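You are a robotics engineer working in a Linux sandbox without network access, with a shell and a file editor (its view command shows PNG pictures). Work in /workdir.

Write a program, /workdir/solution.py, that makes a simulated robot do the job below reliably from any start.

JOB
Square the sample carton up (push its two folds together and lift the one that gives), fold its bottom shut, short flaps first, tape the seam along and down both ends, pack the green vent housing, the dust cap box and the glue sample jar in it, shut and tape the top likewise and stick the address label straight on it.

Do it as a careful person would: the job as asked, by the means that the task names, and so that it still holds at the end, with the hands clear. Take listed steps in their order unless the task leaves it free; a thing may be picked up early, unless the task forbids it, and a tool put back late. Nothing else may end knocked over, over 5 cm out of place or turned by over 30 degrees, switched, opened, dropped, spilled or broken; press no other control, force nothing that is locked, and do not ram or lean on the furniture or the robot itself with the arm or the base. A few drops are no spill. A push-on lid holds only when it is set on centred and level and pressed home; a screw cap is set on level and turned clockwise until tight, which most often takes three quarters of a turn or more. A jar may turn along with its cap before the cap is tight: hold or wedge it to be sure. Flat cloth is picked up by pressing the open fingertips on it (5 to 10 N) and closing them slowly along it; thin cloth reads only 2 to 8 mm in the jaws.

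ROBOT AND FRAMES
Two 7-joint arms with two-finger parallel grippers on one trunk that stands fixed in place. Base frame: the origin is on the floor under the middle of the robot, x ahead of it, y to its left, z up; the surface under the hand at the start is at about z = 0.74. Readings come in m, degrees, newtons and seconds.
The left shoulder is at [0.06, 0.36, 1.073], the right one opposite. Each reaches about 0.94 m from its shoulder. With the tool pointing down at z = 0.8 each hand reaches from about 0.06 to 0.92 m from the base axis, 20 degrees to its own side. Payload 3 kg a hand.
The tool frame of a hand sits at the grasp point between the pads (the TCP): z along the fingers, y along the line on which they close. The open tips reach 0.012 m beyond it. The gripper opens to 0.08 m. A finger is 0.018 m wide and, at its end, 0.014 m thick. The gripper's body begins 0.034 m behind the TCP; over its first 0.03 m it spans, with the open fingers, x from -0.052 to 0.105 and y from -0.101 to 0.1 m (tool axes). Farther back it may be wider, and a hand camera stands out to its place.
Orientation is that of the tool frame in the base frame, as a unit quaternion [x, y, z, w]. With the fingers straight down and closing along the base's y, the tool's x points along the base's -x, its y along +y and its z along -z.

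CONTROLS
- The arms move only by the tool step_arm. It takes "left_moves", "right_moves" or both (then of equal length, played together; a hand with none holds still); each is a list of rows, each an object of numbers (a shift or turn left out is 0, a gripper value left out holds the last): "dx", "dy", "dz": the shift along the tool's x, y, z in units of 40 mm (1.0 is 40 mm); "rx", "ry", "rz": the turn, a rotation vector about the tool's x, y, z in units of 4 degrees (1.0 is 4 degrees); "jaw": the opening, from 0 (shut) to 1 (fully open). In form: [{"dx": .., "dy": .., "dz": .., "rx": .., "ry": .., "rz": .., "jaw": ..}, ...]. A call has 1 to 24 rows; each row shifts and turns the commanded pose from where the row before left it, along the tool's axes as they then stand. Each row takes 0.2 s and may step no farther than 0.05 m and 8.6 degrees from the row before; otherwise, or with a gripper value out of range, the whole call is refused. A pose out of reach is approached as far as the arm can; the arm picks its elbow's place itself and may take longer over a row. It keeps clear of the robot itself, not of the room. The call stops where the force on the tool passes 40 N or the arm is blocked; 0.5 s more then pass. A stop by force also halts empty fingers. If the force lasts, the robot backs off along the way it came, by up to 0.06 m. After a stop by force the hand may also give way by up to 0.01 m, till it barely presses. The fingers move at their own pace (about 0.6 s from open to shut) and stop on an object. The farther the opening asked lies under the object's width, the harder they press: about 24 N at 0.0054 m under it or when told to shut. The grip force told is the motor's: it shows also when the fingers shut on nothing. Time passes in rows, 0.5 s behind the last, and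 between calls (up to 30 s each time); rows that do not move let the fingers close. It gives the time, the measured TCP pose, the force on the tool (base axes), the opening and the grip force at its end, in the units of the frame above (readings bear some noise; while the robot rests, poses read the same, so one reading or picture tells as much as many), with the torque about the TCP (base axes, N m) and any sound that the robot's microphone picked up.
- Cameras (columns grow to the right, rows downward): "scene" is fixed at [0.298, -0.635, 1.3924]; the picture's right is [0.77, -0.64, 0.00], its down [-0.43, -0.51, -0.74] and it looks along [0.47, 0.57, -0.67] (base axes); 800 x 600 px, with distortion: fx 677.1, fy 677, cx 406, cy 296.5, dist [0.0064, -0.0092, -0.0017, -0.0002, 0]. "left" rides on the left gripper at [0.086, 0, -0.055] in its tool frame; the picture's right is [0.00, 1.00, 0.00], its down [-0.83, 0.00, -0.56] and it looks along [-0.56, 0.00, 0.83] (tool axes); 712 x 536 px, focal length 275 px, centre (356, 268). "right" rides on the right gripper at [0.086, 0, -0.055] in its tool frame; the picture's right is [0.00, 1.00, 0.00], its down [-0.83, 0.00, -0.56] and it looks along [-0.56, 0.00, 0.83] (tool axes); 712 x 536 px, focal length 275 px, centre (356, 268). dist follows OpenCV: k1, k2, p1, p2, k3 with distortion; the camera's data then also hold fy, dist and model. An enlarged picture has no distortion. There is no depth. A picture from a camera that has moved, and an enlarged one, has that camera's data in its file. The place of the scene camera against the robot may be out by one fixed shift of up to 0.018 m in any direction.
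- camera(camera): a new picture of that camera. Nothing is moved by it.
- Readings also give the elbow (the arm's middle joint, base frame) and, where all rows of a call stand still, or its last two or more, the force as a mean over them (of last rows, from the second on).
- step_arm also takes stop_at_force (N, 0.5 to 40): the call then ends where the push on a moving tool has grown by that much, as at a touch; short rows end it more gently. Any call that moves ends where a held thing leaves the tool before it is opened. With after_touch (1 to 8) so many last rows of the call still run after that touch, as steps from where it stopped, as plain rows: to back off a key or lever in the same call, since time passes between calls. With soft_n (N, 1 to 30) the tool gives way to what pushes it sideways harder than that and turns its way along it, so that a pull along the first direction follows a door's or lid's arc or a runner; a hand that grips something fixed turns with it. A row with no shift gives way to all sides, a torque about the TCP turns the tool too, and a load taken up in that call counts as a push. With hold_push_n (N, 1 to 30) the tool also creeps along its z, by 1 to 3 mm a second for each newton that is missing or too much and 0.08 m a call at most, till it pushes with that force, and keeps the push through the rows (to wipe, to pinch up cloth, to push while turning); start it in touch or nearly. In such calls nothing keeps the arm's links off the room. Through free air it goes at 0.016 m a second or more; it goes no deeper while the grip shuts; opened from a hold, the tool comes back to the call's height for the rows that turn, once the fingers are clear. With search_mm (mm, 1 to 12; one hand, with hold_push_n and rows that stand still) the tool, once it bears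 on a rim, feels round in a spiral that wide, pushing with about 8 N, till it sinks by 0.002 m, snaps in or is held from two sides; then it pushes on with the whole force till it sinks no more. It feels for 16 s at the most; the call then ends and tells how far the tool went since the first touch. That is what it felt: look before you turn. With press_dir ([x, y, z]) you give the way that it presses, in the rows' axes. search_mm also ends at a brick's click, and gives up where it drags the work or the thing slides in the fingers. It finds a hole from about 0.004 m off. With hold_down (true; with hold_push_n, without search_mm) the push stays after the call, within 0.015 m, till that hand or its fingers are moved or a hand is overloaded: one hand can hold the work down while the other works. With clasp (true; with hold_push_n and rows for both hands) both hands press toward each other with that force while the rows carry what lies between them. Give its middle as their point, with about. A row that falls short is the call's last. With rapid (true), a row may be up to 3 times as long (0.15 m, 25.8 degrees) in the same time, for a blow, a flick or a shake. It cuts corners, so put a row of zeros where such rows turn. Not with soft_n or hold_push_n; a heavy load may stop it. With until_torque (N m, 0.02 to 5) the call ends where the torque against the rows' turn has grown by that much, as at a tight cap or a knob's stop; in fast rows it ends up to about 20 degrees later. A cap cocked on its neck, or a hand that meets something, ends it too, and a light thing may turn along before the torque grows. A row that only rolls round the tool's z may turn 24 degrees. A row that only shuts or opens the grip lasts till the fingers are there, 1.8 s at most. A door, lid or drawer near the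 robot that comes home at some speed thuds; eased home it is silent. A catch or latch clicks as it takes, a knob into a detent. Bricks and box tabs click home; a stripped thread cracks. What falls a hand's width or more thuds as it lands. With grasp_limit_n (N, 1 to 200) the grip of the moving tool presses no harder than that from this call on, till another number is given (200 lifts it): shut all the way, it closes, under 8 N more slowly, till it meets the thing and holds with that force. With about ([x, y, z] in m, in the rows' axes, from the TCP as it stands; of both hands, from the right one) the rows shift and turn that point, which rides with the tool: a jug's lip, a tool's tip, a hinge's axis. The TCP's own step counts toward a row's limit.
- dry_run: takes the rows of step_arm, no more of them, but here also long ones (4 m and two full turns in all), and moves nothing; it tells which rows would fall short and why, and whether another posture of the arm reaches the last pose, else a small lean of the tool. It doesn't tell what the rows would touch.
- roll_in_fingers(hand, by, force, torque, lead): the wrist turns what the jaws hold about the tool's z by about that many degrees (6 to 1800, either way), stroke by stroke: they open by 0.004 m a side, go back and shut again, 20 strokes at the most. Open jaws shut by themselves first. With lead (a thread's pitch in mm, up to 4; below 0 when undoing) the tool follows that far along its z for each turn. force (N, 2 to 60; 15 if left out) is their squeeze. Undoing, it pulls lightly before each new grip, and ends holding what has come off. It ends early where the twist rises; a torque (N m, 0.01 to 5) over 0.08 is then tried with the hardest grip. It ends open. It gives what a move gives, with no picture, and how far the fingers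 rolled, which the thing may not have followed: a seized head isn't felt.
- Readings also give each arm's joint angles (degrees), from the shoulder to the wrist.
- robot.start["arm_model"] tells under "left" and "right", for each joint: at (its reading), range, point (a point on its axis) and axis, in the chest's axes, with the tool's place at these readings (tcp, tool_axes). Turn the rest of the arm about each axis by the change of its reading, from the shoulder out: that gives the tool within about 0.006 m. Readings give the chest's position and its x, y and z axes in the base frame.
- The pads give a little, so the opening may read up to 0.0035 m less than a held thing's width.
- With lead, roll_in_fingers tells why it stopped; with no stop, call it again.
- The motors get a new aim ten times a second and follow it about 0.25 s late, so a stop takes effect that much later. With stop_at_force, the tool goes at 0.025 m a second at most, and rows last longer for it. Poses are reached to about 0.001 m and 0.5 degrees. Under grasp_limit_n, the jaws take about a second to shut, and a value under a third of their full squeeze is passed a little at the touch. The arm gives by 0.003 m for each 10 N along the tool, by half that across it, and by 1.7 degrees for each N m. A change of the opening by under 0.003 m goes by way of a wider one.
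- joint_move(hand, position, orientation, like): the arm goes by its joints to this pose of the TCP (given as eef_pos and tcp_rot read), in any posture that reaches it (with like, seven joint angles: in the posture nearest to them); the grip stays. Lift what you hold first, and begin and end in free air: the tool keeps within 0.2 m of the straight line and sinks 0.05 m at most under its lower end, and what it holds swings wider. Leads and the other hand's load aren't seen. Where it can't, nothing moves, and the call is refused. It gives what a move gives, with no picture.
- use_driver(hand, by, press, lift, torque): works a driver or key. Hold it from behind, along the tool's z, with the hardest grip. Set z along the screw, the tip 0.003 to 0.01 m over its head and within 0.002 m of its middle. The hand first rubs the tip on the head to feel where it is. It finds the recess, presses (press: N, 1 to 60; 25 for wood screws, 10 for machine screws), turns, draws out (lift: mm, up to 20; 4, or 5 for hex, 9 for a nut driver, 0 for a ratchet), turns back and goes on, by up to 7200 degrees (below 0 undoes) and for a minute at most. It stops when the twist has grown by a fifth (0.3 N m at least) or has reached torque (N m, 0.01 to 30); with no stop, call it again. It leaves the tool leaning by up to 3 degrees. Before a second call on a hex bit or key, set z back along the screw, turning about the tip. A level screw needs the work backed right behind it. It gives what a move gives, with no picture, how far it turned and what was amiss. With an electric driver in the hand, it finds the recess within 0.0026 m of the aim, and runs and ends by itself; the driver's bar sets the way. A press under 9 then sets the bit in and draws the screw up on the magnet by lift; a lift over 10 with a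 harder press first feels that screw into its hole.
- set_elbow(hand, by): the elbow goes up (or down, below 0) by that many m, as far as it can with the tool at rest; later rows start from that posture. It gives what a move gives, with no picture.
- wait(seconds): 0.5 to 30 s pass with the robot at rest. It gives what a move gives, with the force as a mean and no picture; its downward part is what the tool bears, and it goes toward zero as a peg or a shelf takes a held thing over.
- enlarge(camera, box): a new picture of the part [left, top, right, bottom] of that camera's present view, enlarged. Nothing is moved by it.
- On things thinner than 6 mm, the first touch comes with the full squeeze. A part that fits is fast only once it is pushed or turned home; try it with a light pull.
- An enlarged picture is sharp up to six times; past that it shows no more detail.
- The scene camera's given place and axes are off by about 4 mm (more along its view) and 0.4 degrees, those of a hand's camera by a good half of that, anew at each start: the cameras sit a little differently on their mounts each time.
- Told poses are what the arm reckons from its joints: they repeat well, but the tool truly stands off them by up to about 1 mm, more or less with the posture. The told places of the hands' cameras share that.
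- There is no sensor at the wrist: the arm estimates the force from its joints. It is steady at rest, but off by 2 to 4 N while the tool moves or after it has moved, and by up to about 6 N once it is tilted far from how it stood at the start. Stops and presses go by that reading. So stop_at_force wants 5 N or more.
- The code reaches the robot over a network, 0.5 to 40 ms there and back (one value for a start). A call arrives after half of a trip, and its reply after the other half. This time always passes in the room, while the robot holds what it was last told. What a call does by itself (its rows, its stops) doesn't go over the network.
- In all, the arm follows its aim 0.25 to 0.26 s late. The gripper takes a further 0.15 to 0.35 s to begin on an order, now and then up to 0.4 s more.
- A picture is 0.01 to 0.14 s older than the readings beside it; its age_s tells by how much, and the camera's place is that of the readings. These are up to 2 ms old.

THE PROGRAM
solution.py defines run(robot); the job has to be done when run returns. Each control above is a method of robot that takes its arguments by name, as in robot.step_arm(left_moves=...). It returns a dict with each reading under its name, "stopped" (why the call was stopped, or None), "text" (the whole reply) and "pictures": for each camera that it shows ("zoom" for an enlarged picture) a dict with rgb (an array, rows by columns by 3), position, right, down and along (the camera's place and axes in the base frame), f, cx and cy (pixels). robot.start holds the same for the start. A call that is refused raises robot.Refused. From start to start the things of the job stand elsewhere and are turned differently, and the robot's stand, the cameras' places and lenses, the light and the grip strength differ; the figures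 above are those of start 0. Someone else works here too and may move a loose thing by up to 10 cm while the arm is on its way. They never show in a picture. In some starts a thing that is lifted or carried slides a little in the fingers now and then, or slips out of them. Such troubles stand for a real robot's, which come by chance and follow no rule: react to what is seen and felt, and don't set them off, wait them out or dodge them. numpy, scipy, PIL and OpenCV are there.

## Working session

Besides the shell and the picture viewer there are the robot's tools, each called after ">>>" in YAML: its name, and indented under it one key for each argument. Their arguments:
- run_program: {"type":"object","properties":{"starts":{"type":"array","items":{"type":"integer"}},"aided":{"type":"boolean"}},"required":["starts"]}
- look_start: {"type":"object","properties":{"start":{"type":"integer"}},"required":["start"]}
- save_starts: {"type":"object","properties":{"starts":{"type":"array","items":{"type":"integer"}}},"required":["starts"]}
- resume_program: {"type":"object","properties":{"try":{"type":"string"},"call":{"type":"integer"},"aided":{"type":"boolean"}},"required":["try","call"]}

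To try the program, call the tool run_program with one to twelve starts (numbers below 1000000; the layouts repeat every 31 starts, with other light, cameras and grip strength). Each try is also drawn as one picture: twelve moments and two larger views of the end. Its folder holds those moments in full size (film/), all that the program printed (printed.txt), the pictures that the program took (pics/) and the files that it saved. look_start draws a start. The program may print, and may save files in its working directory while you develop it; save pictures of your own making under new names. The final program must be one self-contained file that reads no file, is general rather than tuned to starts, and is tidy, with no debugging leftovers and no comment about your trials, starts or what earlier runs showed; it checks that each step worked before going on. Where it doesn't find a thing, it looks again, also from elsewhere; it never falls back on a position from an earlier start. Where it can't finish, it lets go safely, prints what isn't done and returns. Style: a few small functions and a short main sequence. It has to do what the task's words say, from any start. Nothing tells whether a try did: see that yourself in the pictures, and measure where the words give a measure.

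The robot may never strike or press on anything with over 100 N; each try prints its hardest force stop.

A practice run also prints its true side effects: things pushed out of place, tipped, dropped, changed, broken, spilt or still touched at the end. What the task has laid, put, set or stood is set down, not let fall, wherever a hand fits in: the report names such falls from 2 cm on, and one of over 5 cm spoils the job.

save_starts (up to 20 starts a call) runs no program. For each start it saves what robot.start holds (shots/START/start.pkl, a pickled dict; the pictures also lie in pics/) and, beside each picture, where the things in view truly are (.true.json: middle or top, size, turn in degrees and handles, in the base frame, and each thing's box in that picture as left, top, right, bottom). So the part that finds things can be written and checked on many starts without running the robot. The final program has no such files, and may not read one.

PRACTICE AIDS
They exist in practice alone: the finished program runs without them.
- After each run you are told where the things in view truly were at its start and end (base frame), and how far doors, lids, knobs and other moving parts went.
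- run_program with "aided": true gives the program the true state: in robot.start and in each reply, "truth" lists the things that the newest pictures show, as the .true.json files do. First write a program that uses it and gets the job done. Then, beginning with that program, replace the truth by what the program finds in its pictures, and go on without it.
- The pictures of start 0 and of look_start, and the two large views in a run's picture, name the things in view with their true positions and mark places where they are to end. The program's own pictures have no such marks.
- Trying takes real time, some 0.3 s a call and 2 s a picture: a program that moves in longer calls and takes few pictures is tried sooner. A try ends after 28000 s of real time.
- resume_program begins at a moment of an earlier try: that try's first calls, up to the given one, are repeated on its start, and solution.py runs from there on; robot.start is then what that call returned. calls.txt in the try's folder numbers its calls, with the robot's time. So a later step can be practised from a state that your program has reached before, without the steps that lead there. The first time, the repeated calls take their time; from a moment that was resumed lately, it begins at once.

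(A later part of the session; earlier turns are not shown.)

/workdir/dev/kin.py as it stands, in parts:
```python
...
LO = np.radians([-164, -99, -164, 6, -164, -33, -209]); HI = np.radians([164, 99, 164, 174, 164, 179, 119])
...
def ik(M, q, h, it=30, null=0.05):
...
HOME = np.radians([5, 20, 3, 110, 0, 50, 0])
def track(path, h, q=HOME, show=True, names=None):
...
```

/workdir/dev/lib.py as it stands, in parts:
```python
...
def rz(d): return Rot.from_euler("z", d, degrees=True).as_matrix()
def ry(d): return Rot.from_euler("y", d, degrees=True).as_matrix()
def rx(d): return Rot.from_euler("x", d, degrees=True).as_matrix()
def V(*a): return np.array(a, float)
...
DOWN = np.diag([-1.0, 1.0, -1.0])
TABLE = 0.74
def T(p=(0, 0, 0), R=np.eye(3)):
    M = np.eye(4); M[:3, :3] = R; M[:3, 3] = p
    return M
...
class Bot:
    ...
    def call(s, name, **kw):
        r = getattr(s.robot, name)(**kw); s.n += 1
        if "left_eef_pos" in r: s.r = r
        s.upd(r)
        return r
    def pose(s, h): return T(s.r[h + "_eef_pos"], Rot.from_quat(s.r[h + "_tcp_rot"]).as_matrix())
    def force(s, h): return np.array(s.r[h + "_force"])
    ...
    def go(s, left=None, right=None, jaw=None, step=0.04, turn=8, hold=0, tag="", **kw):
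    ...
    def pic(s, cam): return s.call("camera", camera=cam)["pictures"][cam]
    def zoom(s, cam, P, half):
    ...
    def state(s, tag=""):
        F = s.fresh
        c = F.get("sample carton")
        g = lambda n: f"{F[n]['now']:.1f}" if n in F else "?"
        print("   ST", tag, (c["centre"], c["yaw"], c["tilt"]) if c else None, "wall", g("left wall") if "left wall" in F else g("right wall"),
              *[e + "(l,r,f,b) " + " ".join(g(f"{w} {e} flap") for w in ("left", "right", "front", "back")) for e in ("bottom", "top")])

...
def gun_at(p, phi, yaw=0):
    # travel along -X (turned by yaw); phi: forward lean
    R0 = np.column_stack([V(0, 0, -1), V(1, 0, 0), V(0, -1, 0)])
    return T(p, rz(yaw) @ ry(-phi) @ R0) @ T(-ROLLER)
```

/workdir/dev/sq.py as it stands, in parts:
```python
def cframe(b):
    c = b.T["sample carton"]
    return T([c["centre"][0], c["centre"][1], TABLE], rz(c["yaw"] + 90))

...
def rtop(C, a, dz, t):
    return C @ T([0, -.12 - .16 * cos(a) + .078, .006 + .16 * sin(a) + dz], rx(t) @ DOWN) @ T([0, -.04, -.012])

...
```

```bash
cd /workdir && ./pr 150 | sed -E 's/ q\[[^]]*\]?//' | tail -n +10
```

```text
#8 11s l [681 -64 767] e[ 0 -1 0] a0.2 F[0 0 1] o0.0501
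#8 11s r [ 681 -508 768] e[0 0 1] a0.2 F[-1 -1 -2] o0.0501
#9 12s l [681 -64 752] e[ 0 -1 1] a0.2 F[-2 1 2] o0.0501
#9 12s r [ 681 -508 754] e[0 0 0] a0.2 F[-1 -2 1] o0.0501
#10 14s touch l [682 -78 752] e[1 3 1] a0.5 F[-3 8 2] o0.0501
#10 14s touch r [ 681 -496 754] e[ 0 -3 1] a0.5 F[ 2 -8 -1] o0.0501
#11 14s r [ 681 -496 761] e[ 0 -3 1] a0.5 F[ 1 -6 -2] o0.0501
#12 16s push l [684 -80 752] e[ 3 11 1] a1.1 F[-7 30 9] o0.0501
#12 16s push r [ 681 -496 762] e[ 0 -14 2] a1.2 F[ 1 -25 -2] o0.0501
 ST ([0.684, -0.209, 0.742], -91.0, 0) wall 5.1 bottom(l,r,f,b) 0.0 -0.0 0.1 0.0 top(l,r,f,b) 0.0 -0.0 ? 0.0
#13 18s arc l [683 -79 752] e[2 5 1] a0.7 F[-1 15 4] o0.0501
#13 18s arc r [ 681 -488 803] e[ 0 -7 3] a0.8 F[ 2 -12 2] o0.0501
 ST ([0.683, -0.209, 0.742], -91.0, 0) wall 20.1 bottom(l,r,f,b) 0.0 -0.0 0.1 0.0 top(l,r,f,b) 0.0 -0.0 ? 0.0
#14 21s arc l [681 -72 755] e[0 1 0] a0.3 F[-4 4 -2] o0.0501
#14 21s arc r [ 682 -418 885] e[ 1 -2 2] a0.5 F[-1 -4 2] o0.0501
 ST ([0.682, -0.207, 0.746], -90.0, 2) wall 62.3 bottom(l,r,f,b) 0.0 -0.0 0.1 0.0 top(l,r,f,b) 0.0 -0.0 ? 0.0
#15 23s arc l [681 -73 756] e[ 0 -1 0] a0.3 F[-3 4 -1] o0.0501
#15 23s arc r [ 681 -354 904] e[0 0 1] a0.3 F[ 1 -3 0] o0.0501
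 ST ([0.681, -0.209, 0.747], -90.0, 2) wall 87.6 bottom(l,r,f,b) 0.0 -0.0 0.1 0.0 top(l,r,f,b) 0.0 -0.0 ? 0.0
#16 25s arc l [681 -75 755] e[0 0 0] a0.2 F[-3 4 0] o0.0501
#16 25s arc r [ 681 -438 868] e[0 0 1] a0.2 F[ 0 -2 1] o0.0501
 ST ([0.682, -0.209, 0.744], -90.0, 1) wall 53.5 bottom(l,r,f,b) 0.0 -0.0 0.1 0.0 top(l,r,f,b) 0.0 -0.0 ? 0.0
#17 26s arc l [681 -78 753] e[0 1 0] a0.4 F[-3 6 0] o0.0501
#17 26s arc r [ 681 -466 837] e[ 0 -1 1] a0.2 F[ 0 -5 0] o0.0501
 ST ([0.682, -0.21, 0.742], -90.0, 0) wall 38.6 bottom(l,r,f,b) 0.0 -0.0 0.1 0.0 top(l,r,f,b) 0.0 -0.0 ? 0.0
#18 27s arc l [683 -80 754] e[2 3 3] a0.3 F[-5 14 7] o0.0501
#18 27s arc r [ 681 -485 803] e[ 0 -4 3] a0.5 F[ 2 -9 3] o0.0501
 ST ([0.682, -0.21, 0.742], -90.0, 0) wall 24.5 bottom(l,r,f,b) 0.0 -0.0 0.1 0.0 top(l,r,f,b) 0.0 -0.0 ? 0.0
#19 29s r [ 681 -506 912] e[0 0 0] a0.1 F[ 0 -3 -2] o0.0501
 ST ([0.682, -0.215, 0.742], -90.0, 0) wall 24.4 bottom(l,r,f,b) 0.0 -0.0 0.1 ? top(l,r,f,b) 0.0 -0.0 0.1 0.0
#21 32s r [ 682 -461 922] e[1 0 1] a0.3 F[ 0 -2 -1] o0.0801
#22 33s r [ 681 -445 824] e[0 0 0] a0.2 F[-1 0 -1] o0.0801
#23 35s arc l [681 -75 756] e[ 0 -1 0] a0.5 F[-1 0 0] o0.0501
#23 35s arc r [ 681 -379 891] e[0 0 0] a0.1 F[ 0 -1 -1] o0.0801
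 ST ([0.681, -0.21, 0.746], -90.0, 2) wall 59.8 bottom(l,r,f,b) 0.0 -0.0 0.1 0.0 top(l,r,f,b) 0.0 -0.0 ? 0.0
#24 37s arc l [681 -72 757] e[0 0 1] a0.3 F[-2 4 0] o0.0501
#24 37s arc r [ 681 -301 915] e[ 0 -1 2] a0.4 F[-2 -3 1] o0.0801
 ST ([0.681, -0.213, 0.743], -90.0, 1) wall 88.5 bottom(l,r,f,b) 0.0 -0.0 0.1 0.0 top(l,r,f,b) 0.0 -0.0 ? 0.0
#25 39s top r [ 682 -301 916] e[1 0 6] a0.9 F[-2 0 10] o0.0798
 ST ([0.682, -0.213, 0.742], -90.0, 0) wall 88.7 bottom(l,r,f,b) 0.0 -0.0 0.1 0.0 top(l,r,f,b) 0.0 -0.0 ? 0.0
#27 42s l [681 105 955] e[ 0 -1 1] a0.2 F[-2 1 -1] o0.0501
 ST ([0.682, -0.213, 0.742], -90.0, 0) wall 88.7 bottom(l,r,f,b) 0.0 -0.0 0.1 0.0 top(l,r,f,b) ? -0.0 0.3 0.0
#28 44s over r [ 682 -261 912] e[1 1 4] a0.5 F[1 0 4] o0.0801
 ST ([0.682, -0.213, 0.742], -90.0, 0) wall 103.2 bottom(l,r,f,b) 0.0 -0.0 0.1 0.0 top(l,r,f,b) ? -0.0 0.3 0.0
#29 46s over r [ 681 -221 897] e[0 1 2] a0.3 F[1 1 2] o0.0801
 ST ([0.682, -0.212, 0.742], -90.0, 0) wall 118.7 bottom(l,r,f,b) 0.0 -0.0 0.1 0.0 top(l,r,f,b) ? -0.0 0.3 0.0
#30 48s over r [ 681 -187 874] e[0 0 1] a0.3 F[ 2 -2 1] o0.0801
 ST ([0.681, -0.208, 0.742], -90.0, 0) wall 132.7 bottom(l,r,f,b) 0.0 -0.0 0.1 0.0 top(l,r,f,b) ? -0.0 0.3 0.0
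#32 49s back r [ 681 -214 896] e[0 0 2] a0.4 F[-2 0 2] o0.0801
 ST ([0.682, -0.207, 0.742], -90.0, 0) wall 119.3 bottom(l,r,f,b) 0.0 -0.0 0.1 0.0 top(l,r,f,b) ? -0.0 0.3 0.0
#33 51s back r [ 681 -245 909] e[0 0 2] a0.4 F[-1 0 2] o0.0801
 ST ([0.682, -0.207, 0.742], -90.0, 0) wall 107.2 bottom(l,r,f,b) 0.0 -0.0 0.1 0.0 top(l,r,f,b) ? -0.0 0.3 0.0
#34 53s back r [ 681 -278 916] e[0 0 3] a0.4 F[-2 0 5] o0.0801
 ST ([0.682, -0.207, 0.742], -90.0, 0) wall 95.1 bottom(l,r,f,b) 0.0 -0.0 0.1 0.0 top(l,r,f,b) ? -0.0 0.3 0.0
#35 56s r [ 681 -328 1017] e[0 0 0] a0.2 F[ 1 0 -1] o0.0801
 ST ([0.682, -0.207, 0.742], -90.0, 0) wall 72.3 bottom(l,r,f,b) 0.0 -0.0 ? 0.0 top(l,r,f,b) 0.0 -0.0 ? 0.0
 ST ([0.682, -0.207, 0.742], -90.0, 0) wall 72.3 bottom(l,r,f,b) 0.0 -0.0 ? 0.0 top(l,r,f,b) 0.0 -0.0 ? 0.0
```

```bash
cd /workdir
cat > /tmp/k1.py <<'E'
exec(open('/workdir/dev/off.py').read())
rng=np.random.default_rng(0)
def path(cx,cy,top,yaw,Hh=H):
    d=rz(yaw)@V(-1,0,0); c=V(cx,cy,0)
    g=lambda s,z,a: gun_at(c+d*s+V(0,0,z),a,yaw)@Hh
    return [g(-.16,top-.05,0),g(-.135,top+.012,0),g(0,top+.012,10),g(.12,top+.012,50),g(.135,top-.05,55),g(.16,top-.05,20)]
for yaw in (-90,-60,-45,0):
  for cx,cy in ((.68,-.2),(.74,-.2),(.74,-.1)):
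    for top in (.924,.846):
        P=path(cx,cy,top,yaw); res=[]
        for k in range(14):
            q,e=ik(P[0],rng.uniform(LO,HI)*.7 if k else HOME,'right',80)
            if e>.002: continue
            q1,w,m=track(P,'right',q,False)
            res.append((round(m),round(w*1000),np.degrees(q).round().astype(int).tolist(),np.degrees(q1).round().astype(int).tolist()))
        res.sort(reverse=True)
        print(yaw,cx,cy,top,res[:1])
E
time python3 /tmp/k1.py
```

```text
-90 0.68 -0.2 0.924 []
-90 0.68 -0.2 0.846 []
-90 0.74 -0.2 0.924 []
-90 0.74 -0.2 0.846 []
-90 0.74 -0.1 0.924 []
-90 0.74 -0.1 0.846 []
-60 0.68 -0.2 0.924 [(0, 586, [118, -70, -117, 109, -61, -32, -193], [164, -27, -135, 149, 8, -33, -209])]
-60 0.68 -0.2 0.846 [(0, 616, [119, -80, -120, 105, -67, -33, -197], [164, -38, -139, 151, 5, -33, -209])]
-60 0.74 -0.2 0.924 [(0, 315, [-62, 95, 96, 105, 26, -14, 60], [-36, 94, 89, 135, -3, -33, 68])]
-60 0.74 -0.2 0.846 [(0, 316, [-54, 92, 68, 81, -96, -22, -173], [76, 54, -51, 136, 7, -33, -162])]
-60 0.74 -0.1 0.924 [(0, 310, [-52, 96, 93, 106, 6, -24, 78], [-18, 80, 81, 123, 0, -33, 83])]
-60 0.74 -0.1 0.846 [(0, 120, [-10, 38, 15, 99, 140, 48, 19], [-34, 87, 79, 115, 164, 52, -96])]
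-45 0.68 -0.2 0.924 [(0, 39, [-51, 44, 55, 99, 95, 39, 36], [-71, 24, 97, 144, 156, 46, -28])]
-45 0.68 -0.2 0.846 [(4, 0, [120, -71, -108, 98, 74, 23, 31], [121, -59, -101, 141, 152, 42, -60])]
-45 0.74 -0.2 0.924 [(3, 0, [-39, 50, 46, 84, 90, 40, 44], [-54, 23, 79, 133, 151, 44, -23])]
-45 0.74 -0.2 0.846 [(8, 0, [130, -75, -109, 84, 62, 24, 43], [126, -63, -103, 129, 149, 35, -59])]
-45 0.74 -0.1 0.924 [(0, 90, [-138, -54, 124, 89, 147, 73, 62], [-89, -21, 122, 126, 164, 52, 6])]
-45 0.74 -0.1 0.846 [(0, 25, [-26, 55, 40, 82, 104, 39, 31], [-32, 48, 66, 123, 159, 45, -50])]
0 0.68 -0.2 0.924 []
0 0.68 -0.2 0.846 []
0 0.74 -0.2 0.924 []
0 0.74 -0.2 0.846 []
0 0.74 -0.1 0.924 []
0 0.74 -0.1 0.846 []
real	0m5.860s
user	0m5.890s
sys	0m0.072s
```

```bash
cd /workdir && cat > /tmp/k2.py <<'E'
exec(open('/workdir/dev/off.py').read())
def hand(c,s,t,th,roll):
    # s=+1 left
    return T(c,ry(th))@T([0,s*.123,0],rx(-s*t)@rz(-s*roll)@DOWN)@T([0,0,-.012])
for cy in (-.2,-.1):
 for t in (50,70,90):
  for roll in (90,0,-90):
    for th0 in (-90,-70,-45):
        out=[]
        for h,s in (('left',1),('right',-1)):
            c=V(.68,cy,.87)
            P=[T([.6,s*.2,1.0],DOWN),hand(c,s,20,0,roll),hand(c,s,t,0,roll)]+[hand(c,s,t,th,roll) for th in np.linspace(0,th0,4)]+[hand(c,s,t,th,roll) for th in np.linspace(th0,th0+90,7)]
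            q,w,m=track(P,h,HOME,False)
            q2,w2,m2=track([hand(c,s,t,th,roll) for th in np.linspace(th0+90,th0+180,7)],h,q,False)
            out.append(f'{h} err {w*1000:.0f} m {m:.0f} | 180: err {w2*1000:.0f} m {m2:.0f}')
        print(cy,t,roll,th0,*out,sep='  ')
E
time python3 /tmp/k2.py
```

```text
-0.2  50  90  -90  left err 53 m 0 | 180: err 31 m 9  right err 171 m 0 | 180: err 23 m 0
-0.2  50  90  -70  left err 30 m 0 | 180: err 44 m -7  right err 125 m 0 | 180: err 33 m -7
-0.2  50  90  -45  left err 0 m 12 | 180: err 113 m 0  right err 0 m 16 | 180: err 64 m -7
-0.2  50  0  -90  left err 40 m 0 | 180: err 31 m 10  right err 0 m 44 | 180: err 26 m -4
-0.2  50  0  -70  left err 15 m 0 | 180: err 41 m -7  right err 0 m 52 | 180: err 34 m -7
-0.2  50  0  -45  left err 0 m 11 | 180: err 100 m 0  right err 0 m 43 | 180: err 42 m -7
-0.2  50  -90  -90  left err 0 m 10 | 180: err 192 m 0  right err 0 m 52 | 180: err 101 m -5
-0.2  50  -90  -70  left err 0 m 14 | 180: err 250 m -2  right err 0 m 52 | 180: err 246 m -7
-0.2  50  -90  -45  left err 0 m 8 | 180: err 385 m 0  right err 0 m 29 | 180: err 409 m -5
-0.2  70  90  -90  left err 137 m 0 | 180: err 0 m 24  right err 14 m 0 | 180: err 0 m 28
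-0.2  70  90  -70  left err 49 m 0 | 180: err 0 m 22  right err 5 m 0 | 180: err 0 m 27
-0.2  70  90  -45  left err 0 m 9 | 180: err 0 m 22  right err 0 m 23 | 180: err 0 m 27
-0.2  70  0  -90  left err 0 m 14 | 180: err 0 m 28  right err 0 m 51 | 180: err 0 m 32
-0.2  70  0  -70  left err 0 m 17 | 180: err 0 m 25  right err 0 m 52 | 180: err 0 m 29
-0.2  70  0  -45  left err 0 m 23 | 180: err 0 m 24  right err 0 m 45 | 180: err 0 m 28
-0.2  70  -90  -90  left err 0 m 17 | 180: err 105 m 0  right err 0 m 53 | 180: err 64 m 0
-0.2  70  -90  -70  left err 0 m 17 | 180: err 195 m 0  right err 0 m 52 | 180: err 168 m 0
-0.2  70  -90  -45  left err 0 m 17 | 180: err 302 m 0  right err 0 m 32 | 180: err 297 m 0
-0.2  90  90  -90  left err 2 m 0 | 180: err 0 m 24  right err 7 m 0 | 180: err 0 m 33
-0.2  90  90  -70  left err 0 m 8 | 180: err 0 m 29  right err 0 m 8 | 180: err 0 m 38
-0.2  90  90  -45  left err 0 m 12 | 180: err 0 m 32  right err 0 m 28 | 180: err 0 m 42
-0.2  90  0  -90  left err 0 m 24 | 180: err 0 m 36  right err 0 m 42 | 180: err 0 m 45
-0.2  90  0  -70  left err 0 m 24 | 180: err 0 m 36  right err 0 m 43 | 180: err 0 m 45
-0.2  90  0  -45  left err 0 m 24 | 180: err 0 m 36  right err 0 m 43 | 180: err 0 m 38
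-0.2  90  -90  -90  left err 0 m 17 | 180: err 30 m 0  right err 0 m 45 | 180: err 33 m 0
-0.2  90  -90  -70  left err 0 m 17 | 180: err 135 m 0  right err 0 m 45 | 180: err 134 m 0
-0.2  90  -90  -45  left err 0 m 17 | 180: err 265 m 0  right err 0 m 38 | 180: err 263 m 0
-0.1  50  90  -90  left err 22 m 0 | 180: err 11 m 6  right err 87 m 0 | 180: err 4 m -2
-0.1  50  90  -70  left err 0 m 1 | 180: err 29 m 3  right err 19 m 0 | 180: err 16 m 5
-0.1  50  90  -45  left err 0 m 15 | 180: err 51 m 0  right err 0 m 13 | 180: err 15 m -7
-0.1  50  0  -90  left err 32 m 0 | 180: err 13 m 6  right err 0 m 37 | 180: err 4 m -4
-0.1  50  0  -70  left err 20 m 0 | 180: err 20 m 2  right err 0 m 52 | 180: err 15 m 5
-0.1  50  0  -45  left err 0 m 9 | 180: err 38 m 0  right err 0 m 45 | 180: err 15 m -7
-0.1  50  -90  -90  left err 0 m 21 | 180: err 175 m 0  right err 0 m 43 | 180: err 144 m 0
-0.1  50  -90  -70  left err 0 m 24 | 180: err 268 m -2  right err 0 m 44 | 180: err 257 m -1
-0.1  50  -90  -45  left err 0 m 15 | 180: err 371 m -0  right err 0 m 25 | 180: err 375 m -1
-0.1  70  90  -90  left err 84 m 0 | 180: err 0 m 29  right err 6 m 0 | 180: err 0 m 31
-0.1  70  90  -70  left err 11 m 0 | 180: err 0 m 27  right err 0 m 0 | 180: err 0 m 30
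-0.1  70  90  -45  left err 0 m 16 | 180: err 0 m 27  right err 0 m 22 | 180: err 0 m 30
-0.1  70  0  -90  left err 0 m 32 | 180: err 0 m 34  right err 0 m 50 | 180: err 0 m 36
-0.1  70  0  -70  left err 0 m 35 | 180: err 0 m 31  right err 0 m 53 | 180: err 0 m 33
-0.1  70  0  -45  left err 0 m 39 | 180: err 0 m 29  right err 0 m 47 | 180: err 0 m 32
-0.1  70  -90  -90  left err 0 m 27 | 180: err 82 m 0  right err 0 m 44 | 180: err 61 m 0
-0.1  70  -90  -70  left err 0 m 27 | 180: err 175 m 0  right err 0 m 44 | 180: err 160 m 0
-0.1  70  -90  -45  left err 0 m 26 | 180: err 287 m 0  right err 0 m 31 | 180: err 283 m 0
-0.1  90  90  -90  left err 0 m 0 | 180: err 0 m 27  right err 3 m 0 | 180: err 0 m 32
-0.1  90  90  -70  left err 0 m 9 | 180: err 0 m 32  right err 0 m 7 | 180: err 0 m 38
-0.1  90  90  -45  left err 0 m 21 | 180: err 0 m 36  right err 0 m 27 | 180: err 0 m 42
-0.1  90  0  -90  left err 0 m 34 | 180: err 0 m 41  right err 0 m 43 | 180: err 0 m 46
-0.1  90  0  -70  left err 0 m 34 | 180: err 0 m 41  right err 0 m 44 | 180: err 0 m 47
-0.1  90  0  -45  left err 0 m 34 | 180: err 0 m 40  right err 0 m 44 | 180: err 0 m 39
-0.1  90  -90  -90  left err 0 m 27 | 180: err 24 m 0  right err 0 m 44 | 180: err 27 m 0
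-0.1  90  -90  -70  left err 0 m 27 | 180: err 129 m 0  right err 0 m 44 | 180: err 129 m 0
-0.1  90  -90  -45  left err 0 m 27 | 180: err 259 m 0  right err 0 m 39 | 180: err 259 m 0
real	0m4.976s
user	0m5.017s
sys	0m0.064s
```

```bash
cd /workdir && cat >> dev/sq.py <<'E'

def palm(M, s, half, t, th=0):
    # fingertips on the wall at y = s*half of frame M; camera outward; t: tilt from the wall
    return M @ T([0, 0, 0], ry(th)) @ T([0, s * half, 0], rx(-s * t) @ rz(-s * 90) @ DOWN) @ T([.009 * np.clip((90 - t) / 10, -1, 1), 0, -.012])

def tube(b):
    c = lambda n: np.array(b.T[n]["centre"])
    print("   fresh", [k for k in b.fresh if "wall" in k or k == "sample carton"])
    return (c("sample carton") + c("back wall")) / 2

def upend(b, C):
    c = tube(b)
    M = T(c, C[:3, :3])
    both = lambda M, half, t=48, th=-45: dict(left=palm(M, 1, half, t, th), right=palm(M, -1, half, t, th))
    b.go(**both(T([0, 0, .12]) @ M, .2, 20, 0), jaw=.04)
    b.go(**both(T([0, 0, .08]) @ M, .15))
    b.go(**both(M, .14))
    b.go(**both(M, .118), step=.005, tag="clasp"); b.state()
    path = [both(T([0, 0, .085]) @ M @ T(R=ry(a)), .118) for a in np.arange(0, 91, 5)]
    b.go(left=[p["left"] for p in path], right=[p["right"] for p in path], step=.02, tag="turn"); b.state()
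    b.pic("scene")
    M = T([c[0], c[1], TABLE + .132], M[:3, :3] @ ry(90))
    b.go(**both(M, .118), step=.008, tag="down"); b.state()
    b.go(**both(M, .15), step=.008); b.state()
    b.go(**both(T([0, 0, .08]) @ M, .19))
    b.go(**both(T([0, 0, .2]) @ M, .19, 0, -90))
E
cat > dev/e1.py <<'E'

def run(robot):
    b = Bot(robot)
    b.pic("scene")
    C = T([.681, -.208, TABLE])
    b.go(right=[rtop(C, a, -.004, 4) for a in np.linspace(133, 146, 5)], hold=2, tag="over"); b.state()
    b.go(right=[rtop(C, a, -.002, 4) for a in np.linspace(143, 100, 12)], hold=2, tag="back"); b.state()
    b.go(right=[rtop(C, 94, .002, 4), rtop(C, 80, .02, 4), rtop(C, 80, .08, 4)], step=.01); b.state()
    b.pic("scene")
    upend(b, cframe(b))
    b.pic("scene"); b.pic("left"); b.pic("right")
    for k, v in b.fresh.items(): print(k, {a: v[a] for a in v if a not in ("name", "box", "moves", "shut_open", "handles")})
E
./mk dev/sq.py dev/e1.py; sed -n 28,33p runs/013_start17/calls.txt | cut -c1-150
```

```text
28 43.6 s step_arm
29 45.6 s step_arm
30 47.5 s step_arm
31 47.5 s camera
32 49.2 s step_arm
33 51.0 s step_arm
```

>>> resume_program:
  try: "013_start17"
  call: 30
  aided: true

```text
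start 17: the program ran to its end; ended at 49 s after 2 calls; force stops 1, the hardest at 46 N; side effects: lab carton right is still touched; lab carton back is still touched; picture: runs/014_start17/film.png
truly, at the start (base frame, m): sample carton middle [0.687, -0.195, 0.742], turned -98.0 degrees; green vent housing middle [0.57, 0.078, 0.755], turned -88.0 degrees; sample carton inside top [0.643, -0.189, 0.823], turned -98.0 degrees; dust cap box middle [0.677, 0.145, 0.758], turned -1.0 degrees; glue sample jar middle [0.888, -0.111, 0.762], turned -27.0 degrees; address label middle [0.89, 0.084, 0.815], turned -110.0 degrees; sample carton back bottom flap middle [0.574, -0.341, 0.751], turned to 0.0 degrees (shut 90.0, open 0.0); sample carton right bottom flap middle [0.573, -0.381, 0.745], turned to -0.0 degrees (shut 90.0, open 0.0); sample carton back wall middle [0.665, -0.353, 0.751], turned to 178.0 degrees (shut 90.0, open 0.0); sample carton right wall middle [0.659, -0.393, 0.745], turned to 2.0 degrees (shut 90.0, open 0.0); sample carton front bottom flap middle [0.597, -0.182, 0.742], turned to 0.0 degrees (shut 90.0, open 0.0); sample carton left bottom flap middle [0.606, -0.143, 0.748], turned to 0.0 degrees (shut 90.0, open 0.0); sample carton back top flap middle [0.755, -0.366, 0.751], turned to 0.0 degrees (shut 90.0, open 0.0); sample carton right top flap middle [0.746, -0.405, 0.745], turned to -0.0 degrees (shut 90.0, open 0.0); sample carton left wall middle [0.693, -0.155, 0.748], turned to 2.0 degrees (shut 90.0, open 0.0); sample carton front top flap middle [0.778, -0.208, 0.742], turned to 0.0 degrees (shut 90.0, open 0.0)
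truly, at the end (base frame, m): sample carton middle [0.686, -0.192, 0.742], turned -90.0 degrees; green vent housing middle [0.57, 0.078, 0.755], turned -88.0 degrees; sample carton inside top [0.642, -0.192, 0.823], turned -90.0 degrees; dust cap box middle [0.677, 0.145, 0.758], turned -1.0 degrees; glue sample jar middle [0.888, -0.111, 0.762], turned -27.0 degrees; address label middle [0.89, 0.084, 0.815], turned -110.0 degrees; sample carton back wall middle [0.687, -0.079, 0.858], turned to 45.0 degrees (shut 90.0, open 0.0); sample carton right wall middle [0.686, -0.257, 0.801], turned to 135.0 degrees (shut 90.0, open 0.0); sample carton back top flap middle [0.778, -0.079, 0.858], turned to 0.0 degrees (shut 90.0, open 0.0); sample carton back bottom flap middle [0.595, -0.079, 0.858], turned to 0.0 degrees (shut 90.0, open 0.0); sample carton right top flap middle [0.774, -0.257, 0.801], turned to -0.0 degrees (shut 90.0, open 0.0); sample carton right bottom flap middle [0.599, -0.257, 0.801], turned to -0.0 degrees (shut 90.0, open 0.0); sample carton front top flap middle [0.778, -0.192, 0.742], turned to 0.3 degrees (shut 90.0, open 0.0); sample carton front bottom flap middle [0.595, -0.192, 0.742], turned to 0.1 degrees (shut 90.0, open 0.0); sample carton left wall middle [0.687, -0.014, 0.799], turned to 135.0 degrees (shut 90.0, open 0.0); sample carton left top flap middle [0.774, -0.015, 0.799], turned to 0.0 degrees (shut 90.0, open 0.0)
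truly, parts that move: sample carton back bottom flap turns from 90 (shut) to 0 (open) degrees: 0 at the start, 0 to 0 on the way, 0 at the end; sample carton right bottom flap turns from 90 (shut) to 0 (open) degrees: -0 at the start, -0 to -0 on the way, -0 at the end; sample carton back wall turns from 90 (shut) to 0 (open) degrees: 178 at the start, 45 to 178 on the way, 45 at the end; sample carton right wall turns from 90 (shut) to 0 (open) degrees: 2 at the start, 2 to 135 on the way, 135 at the end; sample carton front bottom flap turns from 90 (shut) to 0 (open) degrees: 0 at the start, 0 to 0.1 on the way, 0.1 at the end; sample carton left bottom flap turns from 90 (shut) to 0 (open) degrees: 0 at the start, 0 to 0 on the way, 0 at the end; sample carton back top flap turns from 90 (shut) to 0 (open) degrees: 0 at the start, 0 to 0 on the way, 0 at the end; sample carton right top flap turns from 90 (shut) to 0 (open) degrees: -0 at the start, -0 to -0 on the way, -0 at the end
```

```bash
cd /workdir && ./pr 170 | sed -E 's/ q\[[^]]*\]?//' ; ./mo 3 530 -5
```

```text
runs/014_start17
#2 49s over r [ 687 -167 870] e[ 6 -9 29] a0.5 F[0 1 3] o0.0801 stopped in row 6 (right hand): the force on the tool passed its limit at 4
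Traceback (most recent call last):
 File "solution.py", line 196, in run
 try: _run(robot)
 ~~~~^^^^^^^
 File "solution.py", line 186, in run
 b.go(right=[rtop(C, a, -.004, 4) for a in np.linspace(133, 146, 5)], hold=2, tag="over"); b.state()
 ~~~~^^^^^^^^^^^^^^^^^^^^^^^^^^^^^^^^^^^^^^^^^^^^^^^^^^^^^^^^^^^^^^^^^^^^^^^^^^^^^^^^^^^^
 File "solution.py", line 77, in go
 if r["stopped"] and "as was asked" not in r["stopped"]: raise RuntimeError(r["stopped"])
 ^^^^^^^^^^^^^^^^^^^^^^^^^^^^^^^^
RuntimeError: stopped in row 6 (right hand): the force on the tool passed its limit at 46 N (the readings are from after the stop); the commanded pose is now the measured
```

View /workdir/v/m.jpg

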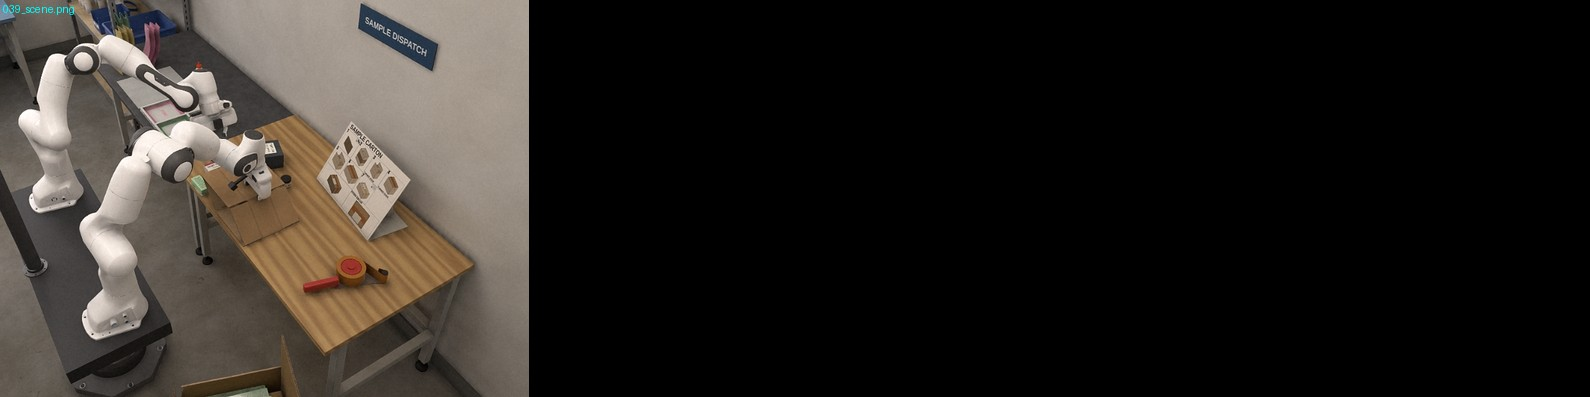

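```bash
cd /workdir && cat > dev/e1.py <<'E'

def run(robot):
    b = Bot(robot)
    b.pic("scene")
    C = T([.681, -.208, TABLE])
    b.call("wait", seconds=15); b.state()
    b.go(right=[rtop(C, a, -.002, 4) for a in np.linspace(128, 100, 8)], hold=2, tag="back"); b.state()
    b.go(right=[rtop(C, 94, .002, 4), rtop(C, 80, .004, 4), rtop(C, 68, .008, 4), rtop(C, 68, .08, 4)], step=.01); b.state()
    b.pic("scene")
    upend(b, cframe(b))
    b.pic("scene"); b.pic("left"); b.pic("right")
    for k, v in b.fresh.items(): print(k, *[v[a] for a in v if a not in ("name", "box", "moves", "shut_open", "handles")])
E
./mk dev/sq.py dev/e1.py
```

```text
(no output)
```

>>> resume_program:
  try: "013_start17"
  call: 30
  aided: true

```text
start 17: the program ran to its end; ended at 90 s after 18 calls; force stops 0; side effects: none; picture: runs/015_start17/film.png
truly, at the start (base frame, m): sample carton middle [0.687, -0.195, 0.742], turned -98.0 degrees; green vent housing middle [0.57, 0.078, 0.755], turned -88.0 degrees; sample carton inside top [0.643, -0.189, 0.823], turned -98.0 degrees; dust cap box middle [0.677, 0.145, 0.758], turned -1.0 degrees; glue sample jar middle [0.888, -0.111, 0.762], turned -27.0 degrees; address label middle [0.89, 0.084, 0.815], turned -110.0 degrees; sample carton back bottom flap middle [0.574, -0.341, 0.751], turned to 0.0 degrees (shut 90.0, open 0.0); sample carton right bottom flap middle [0.573, -0.381, 0.745], turned to -0.0 degrees (shut 90.0, open 0.0); sample carton back wall middle [0.665, -0.353, 0.751], turned to 178.0 degrees (shut 90.0, open 0.0); sample carton right wall middle [0.659, -0.393, 0.745], turned to 2.0 degrees (shut 90.0, open 0.0); sample carton front bottom flap middle [0.597, -0.182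, 0.742], turned to 0.0 degrees (shut 90.0, open 0.0); sample carton left bottom flap middle [0.606, -0.143, 0.748], turned to 0.0 degrees (shut 90.0, open 0.0); sample carton back top flap middle [0.755, -0.366, 0.751], turned to 0.0 degrees (shut 90.0, open 0.0); sample carton right top flap middle [0.746, -0.405, 0.745], turned to -0.0 degrees (shut 90.0, open 0.0); sample carton left wall middle [0.693, -0.155, 0.748], turned to 2.0 degrees (shut 90.0, open 0.0); sample carton front top flap middle [0.778, -0.208, 0.742], turned to 0.0 degrees (shut 90.0, open 0.0)
truly, at the end (base frame, m): sample carton middle [0.601, -0.228, 0.871], turned -90.0 degrees; green vent housing middle [0.57, 0.078, 0.755], turned -88.0 degrees; sample carton inside top [0.683, -0.227, 0.916], turned -90.0 degrees; dust cap box middle [0.677, 0.145, 0.758], turned -1.0 degrees; glue sample jar middle [0.888, -0.111, 0.762], turned -27.0 degrees; address label middle [0.89, 0.084, 0.815], turned -110.0 degrees; sample carton right bottom flap middle [0.683, -0.349, 0.959], turned to -0.0 degrees (shut 90.0, open 0.0); sample carton left bottom flap middle [0.682, -0.106, 0.959], turned to -0.0 degrees (shut 90.0, open 0.0); sample carton right wall middle [0.684, -0.349, 0.871], turned to 89.6 degrees (shut 90.0, open 0.0); sample carton left wall middle [0.682, -0.106, 0.871], turned to 89.6 degrees (shut 90.0, open 0.0); sample carton front bottom flap middle [0.601, -0.228, 0.963], turned to 0.1 degrees (shut 90.0, open 0.0); sample carton back bottom flap middle [0.765, -0.228, 0.963], turned to 0.0 degrees (shut 90.0, open 0.0); sample carton back wall middle [0.765, -0.228, 0.871], turned to 90.4 degrees (shut 90.0, open 0.0); sample carton right top flap middle [0.683, -0.349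, 0.784], turned to -0.0 degrees (shut 90.0, open 0.0); sample carton left top flap middle [0.682, -0.106, 0.784], turned to -0.0 degrees (shut 90.0, open 0.0); sample carton front top flap middle [0.601, -0.228, 0.78], turned to 0.4 degrees (shut 90.0, open 0.0)
truly, parts that move: sample carton back bottom flap turns from 90 (shut) to 0 (open) degrees: 0 at the start, 0 to 0 on the way, 0 at the end; sample carton right bottom flap turns from 90 (shut) to 0 (open) degrees: -0 at the start, -0 to -0 on the way, -0 at the end; sample carton back wall turns from 90 (shut) to 0 (open) degrees: 178 at the start, 47.3 to 178 on the way, 90.4 at the end; sample carton right wall turns from 90 (shut) to 0 (open) degrees: 2 at the start, 2 to 132.7 on the way, 89.6 at the end; sample carton front bottom flap turns from 90 (shut) to 0 (open) degrees: 0 at the start, 0 to 0.1 on the way, 0.1 at the end; sample carton left bottom flap turns from 90 (shut) to 0 (open) degrees: 0 at the start, 0 to 0 on the way, -0 at the end; sample carton back top flap turns from 90 (shut) to 0 (open) degrees: 0 at the start, 0 to 0.7 on the way, 0.2 at the end; sample carton right top flap turns from 90 (shut) to 0 (open) degrees: -0 at the start, -0 to -0 on the way, -0 at the end
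```

```bash
cd /workdir && ./pr 170 | sed -E 's/ q\[[^]]*\]?//' ; ./mo 2 640 -4
```

```text
runs/015_start17
 ST ([0.681, -0.208, 0.742], -90.0, 0) wall 132.7 bottom(l,r,f,b) 0.0 -0.0 0.1 0.0 top(l,r,f,b) ? -0.0 0.3 0.0
#3 66s back r [ 682 -263 913] e[1 0 2] a0.3 F[-1 2 3] o0.0801
 ST ([0.682, -0.208, 0.742], -90.0, 0) wall 101.9 bottom(l,r,f,b) -0.0 -0.0 0.1 0.0 top(l,r,f,b) ? -0.0 0.3 0.0
#4 70s r [ 682 -351 984] e[1 0 0] a0.3 F[-2 -1 -1] o0.0801
 ST ([0.682, -0.208, 0.742], -90.0, 0) wall 76.0 bottom(l,r,f,b) -0.0 -0.0 ? 0.0 top(l,r,f,b) -0.0 -0.0 0.3 0.0
 fresh [sample carton, back wall, right wall, left wall]
#6 73s l [681 -14 950] e[-1 0 0] a0.3 F[-1 1 2] o0.04
#6 73s r [ 683 -440 950] e[1 0 0] a0.3 F[-1 2 -1] o0.04
#7 76s l [680 -62 903] e[-1 0 0] a0.3 F[-1 2 4] o0.04
#7 76s r [ 682 -393 902] e[ 1 -1 0] a0.2 F[ 0 -1 -2] o0.04
#8 77s l [680 -72 823] e[-1 0 0] a0.2 F[-1 3 2] o0.04
#8 77s r [ 681 -382 822] e[0 0 0] a0.2 F[ 0 -2 -3] o0.04
#9 78s clasp l [682 -89 823] e[1 6 1] a0.1 F[ 0 14 4] o0.04
#9 78s clasp r [ 682 -366 824] e[ 1 -5 2] a0.6 F[ 2 -8 4] o0.0403
 ST ([0.683, -0.227, 0.742], -90.0, 0) wall 89.4 bottom(l,r,f,b) -0.0 -0.0 0.1 0.0 top(l,r,f,b) -0.0 -0.0 ? 0.0
#10 84s turn l [685 -89 907] e[2 6 0] a0.4 F[-7 13 2] o0.04
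#10 84s turn r [ 684 -366 907] e[ 1 -6 -1] a0.3 F[ 0 -11 0] o0.04
 ST ([0.602, -0.227, 0.906], -90.0, 90) wall 89.7 bottom(l,r,f,b) -0.0 -0.0 0.1 0.0 top(l,r,f,b) -0.0 -0.0 ? 0.0
#12 85s down l [685 -89 872] e[ 2 6 -1] a0.5 F[-4 13 3] o0.04
#12 85s down r [ 684 -366 873] e[ 1 -6 0] a0.3 F[ 0 -10 0] o0.04
 ST ([0.603, -0.228, 0.872], -90.0, 90) wall 89.9 bottom(l,r,f,b) -0.0 -0.0 0.1 0.0 top(l,r,f,b) -0.0 -0.0 ? 0.7
#13 86s l [682 -63 873] e[-1 0 0] a0.4 F[-4 1 1] o0.04
#13 86s r [ 684 -393 872] e[ 1 0 -1] a0.4 F[ 1 0 -2] o0.04
 ST ([0.601, -0.228, 0.871], -90.0, 90) wall 89.6 bottom(l,r,f,b) -0.0 -0.0 0.1 0.0 top(l,r,f,b) -0.0 -0.0 0.4 ?
#14 87s l [682 -22 952] e[-1 0 -1] a0.3 F[-3 2 -1] o0.04
#14 87s r [ 683 -432 952] e[ 0 0 -1] a0.3 F[-1 0 -1] o0.04
#15 90s l [ 681 -28 1084] e[-1 0 0] a0.4 F[0 0 1] o0.04
#15 90s r [ 683 -426 1084] e[1 0 0] a0.4 F[ 1 -1 -1] o0.04
sample carton [0.601, -0.228, 0.871] [0.24, 0.101, 0.004] -90.0 90 [0.821, 0.922]
green vent housing [0.57, 0.078, 0.755] [0.11, 0.054, 0.03] -88.0 0 [0.74, 0.77]
inside [0.683, -0.227, 0.916] [0.228, 0.148] -90.0
dust cap box [0.677, 0.145, 0.758] [0.09, 0.05, 0.036] -1.0 0 [0.74, 0.776]
glue sample jar [0.888, -0.111, 0.762] [0.047, 0.047, 0.045] -27.0 0 [0.74, 0.785]
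address label [0.89, 0.084, 0.815] [0.076, 0.114, 0.0] -110.0 0 [0.814, 0.816]
right bottom flap [0.683, -0.349, 0.959] [-1.0, 0.0, 0.0] [0.683, -0.349, 0.918] -0.0
left bottom flap [0.682, -0.106, 0.959] [1.0, 0.0, 0.0] [0.682, -0.106, 0.918] -0.0
right wall [0.684, -0.349, 0.871] [0.0, 0.0, 1.0] [0.603, -0.348, 0.871] 89.6
left wall [0.682, -0.106, 0.871] [0.0, 0.0, 1.0] [0.762, -0.108, 0.871] 89.6
front bottom flap [0.601, -0.228, 0.963] [-0.01, 1.0, 0.0] [0.601, -0.228, 0.922] 0.1
back bottom flap [0.765, -0.228, 0.963] [0.01, -1.0, 0.0] [0.765, -0.228, 0.922] 0.0
back wall [0.765, -0.228, 0.871] [0.0, 0.0, 1.0] [0.763, -0.348, 0.871] 90.4
right top flap [0.683, -0.349, 0.784] [1.0, 0.0, 0.0] [0.683, -0.349, 0.825] -0.0
left top flap [0.682, -0.106, 0.784] [-1.0, 0.0, 0.0] [0.682, -0.106, 0.825] -0.0
front top flap [0.601, -0.228, 0.78] [0.01, -1.0, 0.0] [0.601, -0.228, 0.821] 0.4
```

View /workdir/v/m.jpg

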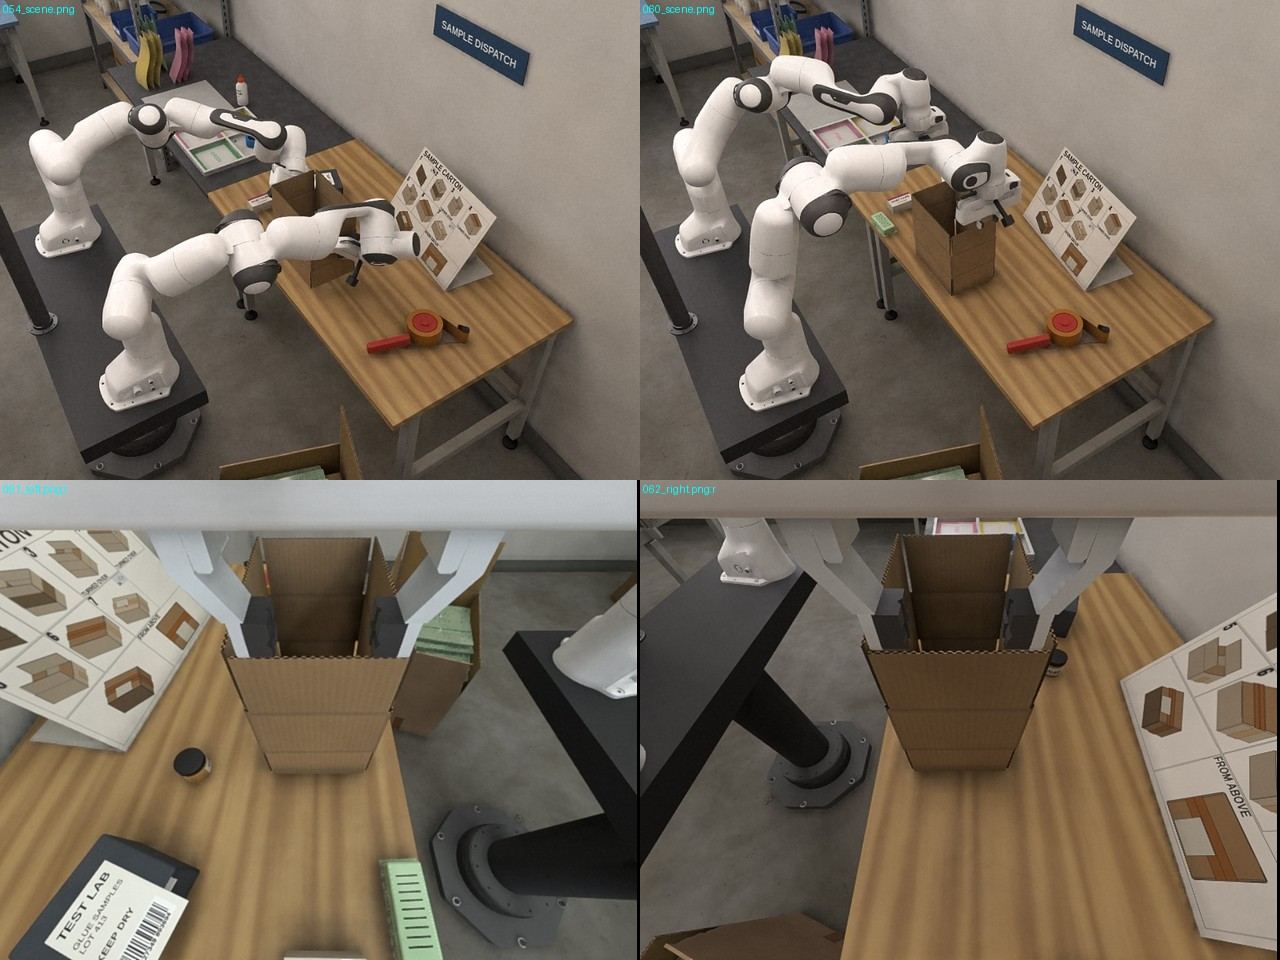

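```bash
cd /workdir && cat > /tmp/k1.py <<'E'
exec(open('/workdir/dev/off.py').read())
rng=np.random.default_rng(0)
def path(cx,cy,top,yaw,Hh=H):
    d=rz(yaw)@V(-1,0,0); c=V(cx,cy,0)
    g=lambda s,z,a: gun_at(c+d*s+V(0,0,z),a,yaw)@Hh
    return [g(-.16,top-.05,0),g(-.135,top+.012,0),g(0,top+.012,10),g(.12,top+.012,50),g(.135,top-.05,55),g(.16,top-.05,20)]
for gam,xg,flip in ((0,-.04,0),(0,-.06,180),(20,-.07,180),(35,-.115,180)):
 Hh=T([xg,-.017,0],ry(-gam)@rz(flip)@DOWN)
 for yaw in (-90,-70,-50,-35,-20,0):
  for cx,cy in ((.68,-.25),(.68,-.12)):
    o=[]
    for top in (.924,.846):
        P=path(cx,cy,top,yaw,Hh); res=[]
        for q0 in ([-20,45,25,90,90,60,0],[-20,45,25,90,90,60,-120],[-50,70,60,80,60,30,0],[-50,70,60,80,60,30,-120],[0,10,0,90,0,40,-150],[0,20,0,90,130,50,-150]):
            q,e=ik(P[0],np.radians(q0),'right',60)
            if e>.002: continue
            q1,w,m=track(P,'right',q,False)
            res.append((round(m)-round(w*1000),np.degrees(q).round().astype(int).tolist(),np.degrees(q1).round().astype(int).tolist()))
        res.sort(reverse=True); o.append(res[0] if res else None)
    if all(o) and min(o[0][0],o[1][0])>3: print(gam,flip,yaw,cx,cy,o[0],o[1][0])
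E
time python3 /tmp/k1.py; tail -2 runs/015_start17/calls.txt
```

```text
0 0 -35 0.68 -0.25 (12, [-33, 41, 28, 88, 91, 60, 50], [-19, -11, 32, 154, 134, 68, 9]) 15
0 0 -20 0.68 -0.25 (10, [-23, 52, 21, 70, 81, 74, 61], [-25, -9, 24, 153, 108, 82, 14]) 14
0 0 -20 0.68 -0.12 (17, [-16, 50, 26, 73, 84, 62, 57], [-17, -5, 37, 148, 126, 70, 10]) 21
35 180 -90 0.68 -0.25 (32, [2, 0, -2, 125, 81, 0, -81], [-78, -42, 99, 114, -6, 16, 35]) 12
35 180 -90 0.68 -0.12 (13, [-70, -5, 79, 136, 25, -10, -16], [-83, -59, 102, 92, 16, 32, 29]) 13
35 180 -70 0.68 -0.12 (34, [7, 8, 2, 115, 73, 9, -79], [29, 11, 13, 109, -79, 31, 72]) 13
35 180 -50 0.68 -0.25 (25, [-11, 19, 3, 97, 65, 41, -91], [-42, -45, 73, 138, 108, 24, -97]) 14
35 180 -50 0.68 -0.12 (21, [-8, 19, 15, 100, 61, 27, -83], [-51, -18, 91, 136, 7, -11, -8]) 11
47 90.1 s camera
48 90.1 s camera
real	0m14.149s
user	0m14.182s
sys	0m0.068s
```

```bash
cd /workdir && cat > dev/e2.py <<'E'

def run(robot):
    b = Bot(robot); b.show = lambda *a: None
    b.go(left=T([.62, .02, 1.0], rx(-56) @ rz(-90) @ DOWN), right=T([.62, -.25, .9], DOWN), jaw=dict(left=.08, right=.0))
    b.zoom("left", [.6, -.25, .98], .16)
    b.go(right=T([.62, -.28, .9], rz(-90) @ DOWN), jaw=.08)
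    b.zoom("left", [.62, -.28, .98], .16)
    b.go(left=T([.55, .3, 1.1], DOWN))
    box = np.array([[x, y, z] for x in (-.052, .105) for y in (-.1, .1) for z in (-.034, -.1)] + [[0, 0, .02]])
    for yaw, tilts in ((-90, (0, 40, 50, 60, 70)), (0, (30, 45)), (90, (25, 35, 50, 70))):
        for t in tilts:
            R = rx(t) @ rz(yaw) @ DOWN
            h = -(box @ R.T)[:, 2].min()
            b.go(right=T([.66, -.28, .9], R), jaw=0)
            b.go(right=T([.66, -.28, .756 + h], R))
            b.go(right=T([.66, -.28, .752], R), step=.005, stop_at_force=6)
            b.go(right=b.cmd["right"], hold=2)
            print(yaw, t, round(b.pose("right")[2, 3] - .752, 4), b.force("right"), b.r["right_moment"])
            b.go(right=T([.66, -.28, .9], R))
E
./mk dev/e2.py
```

```text
(no output)
```

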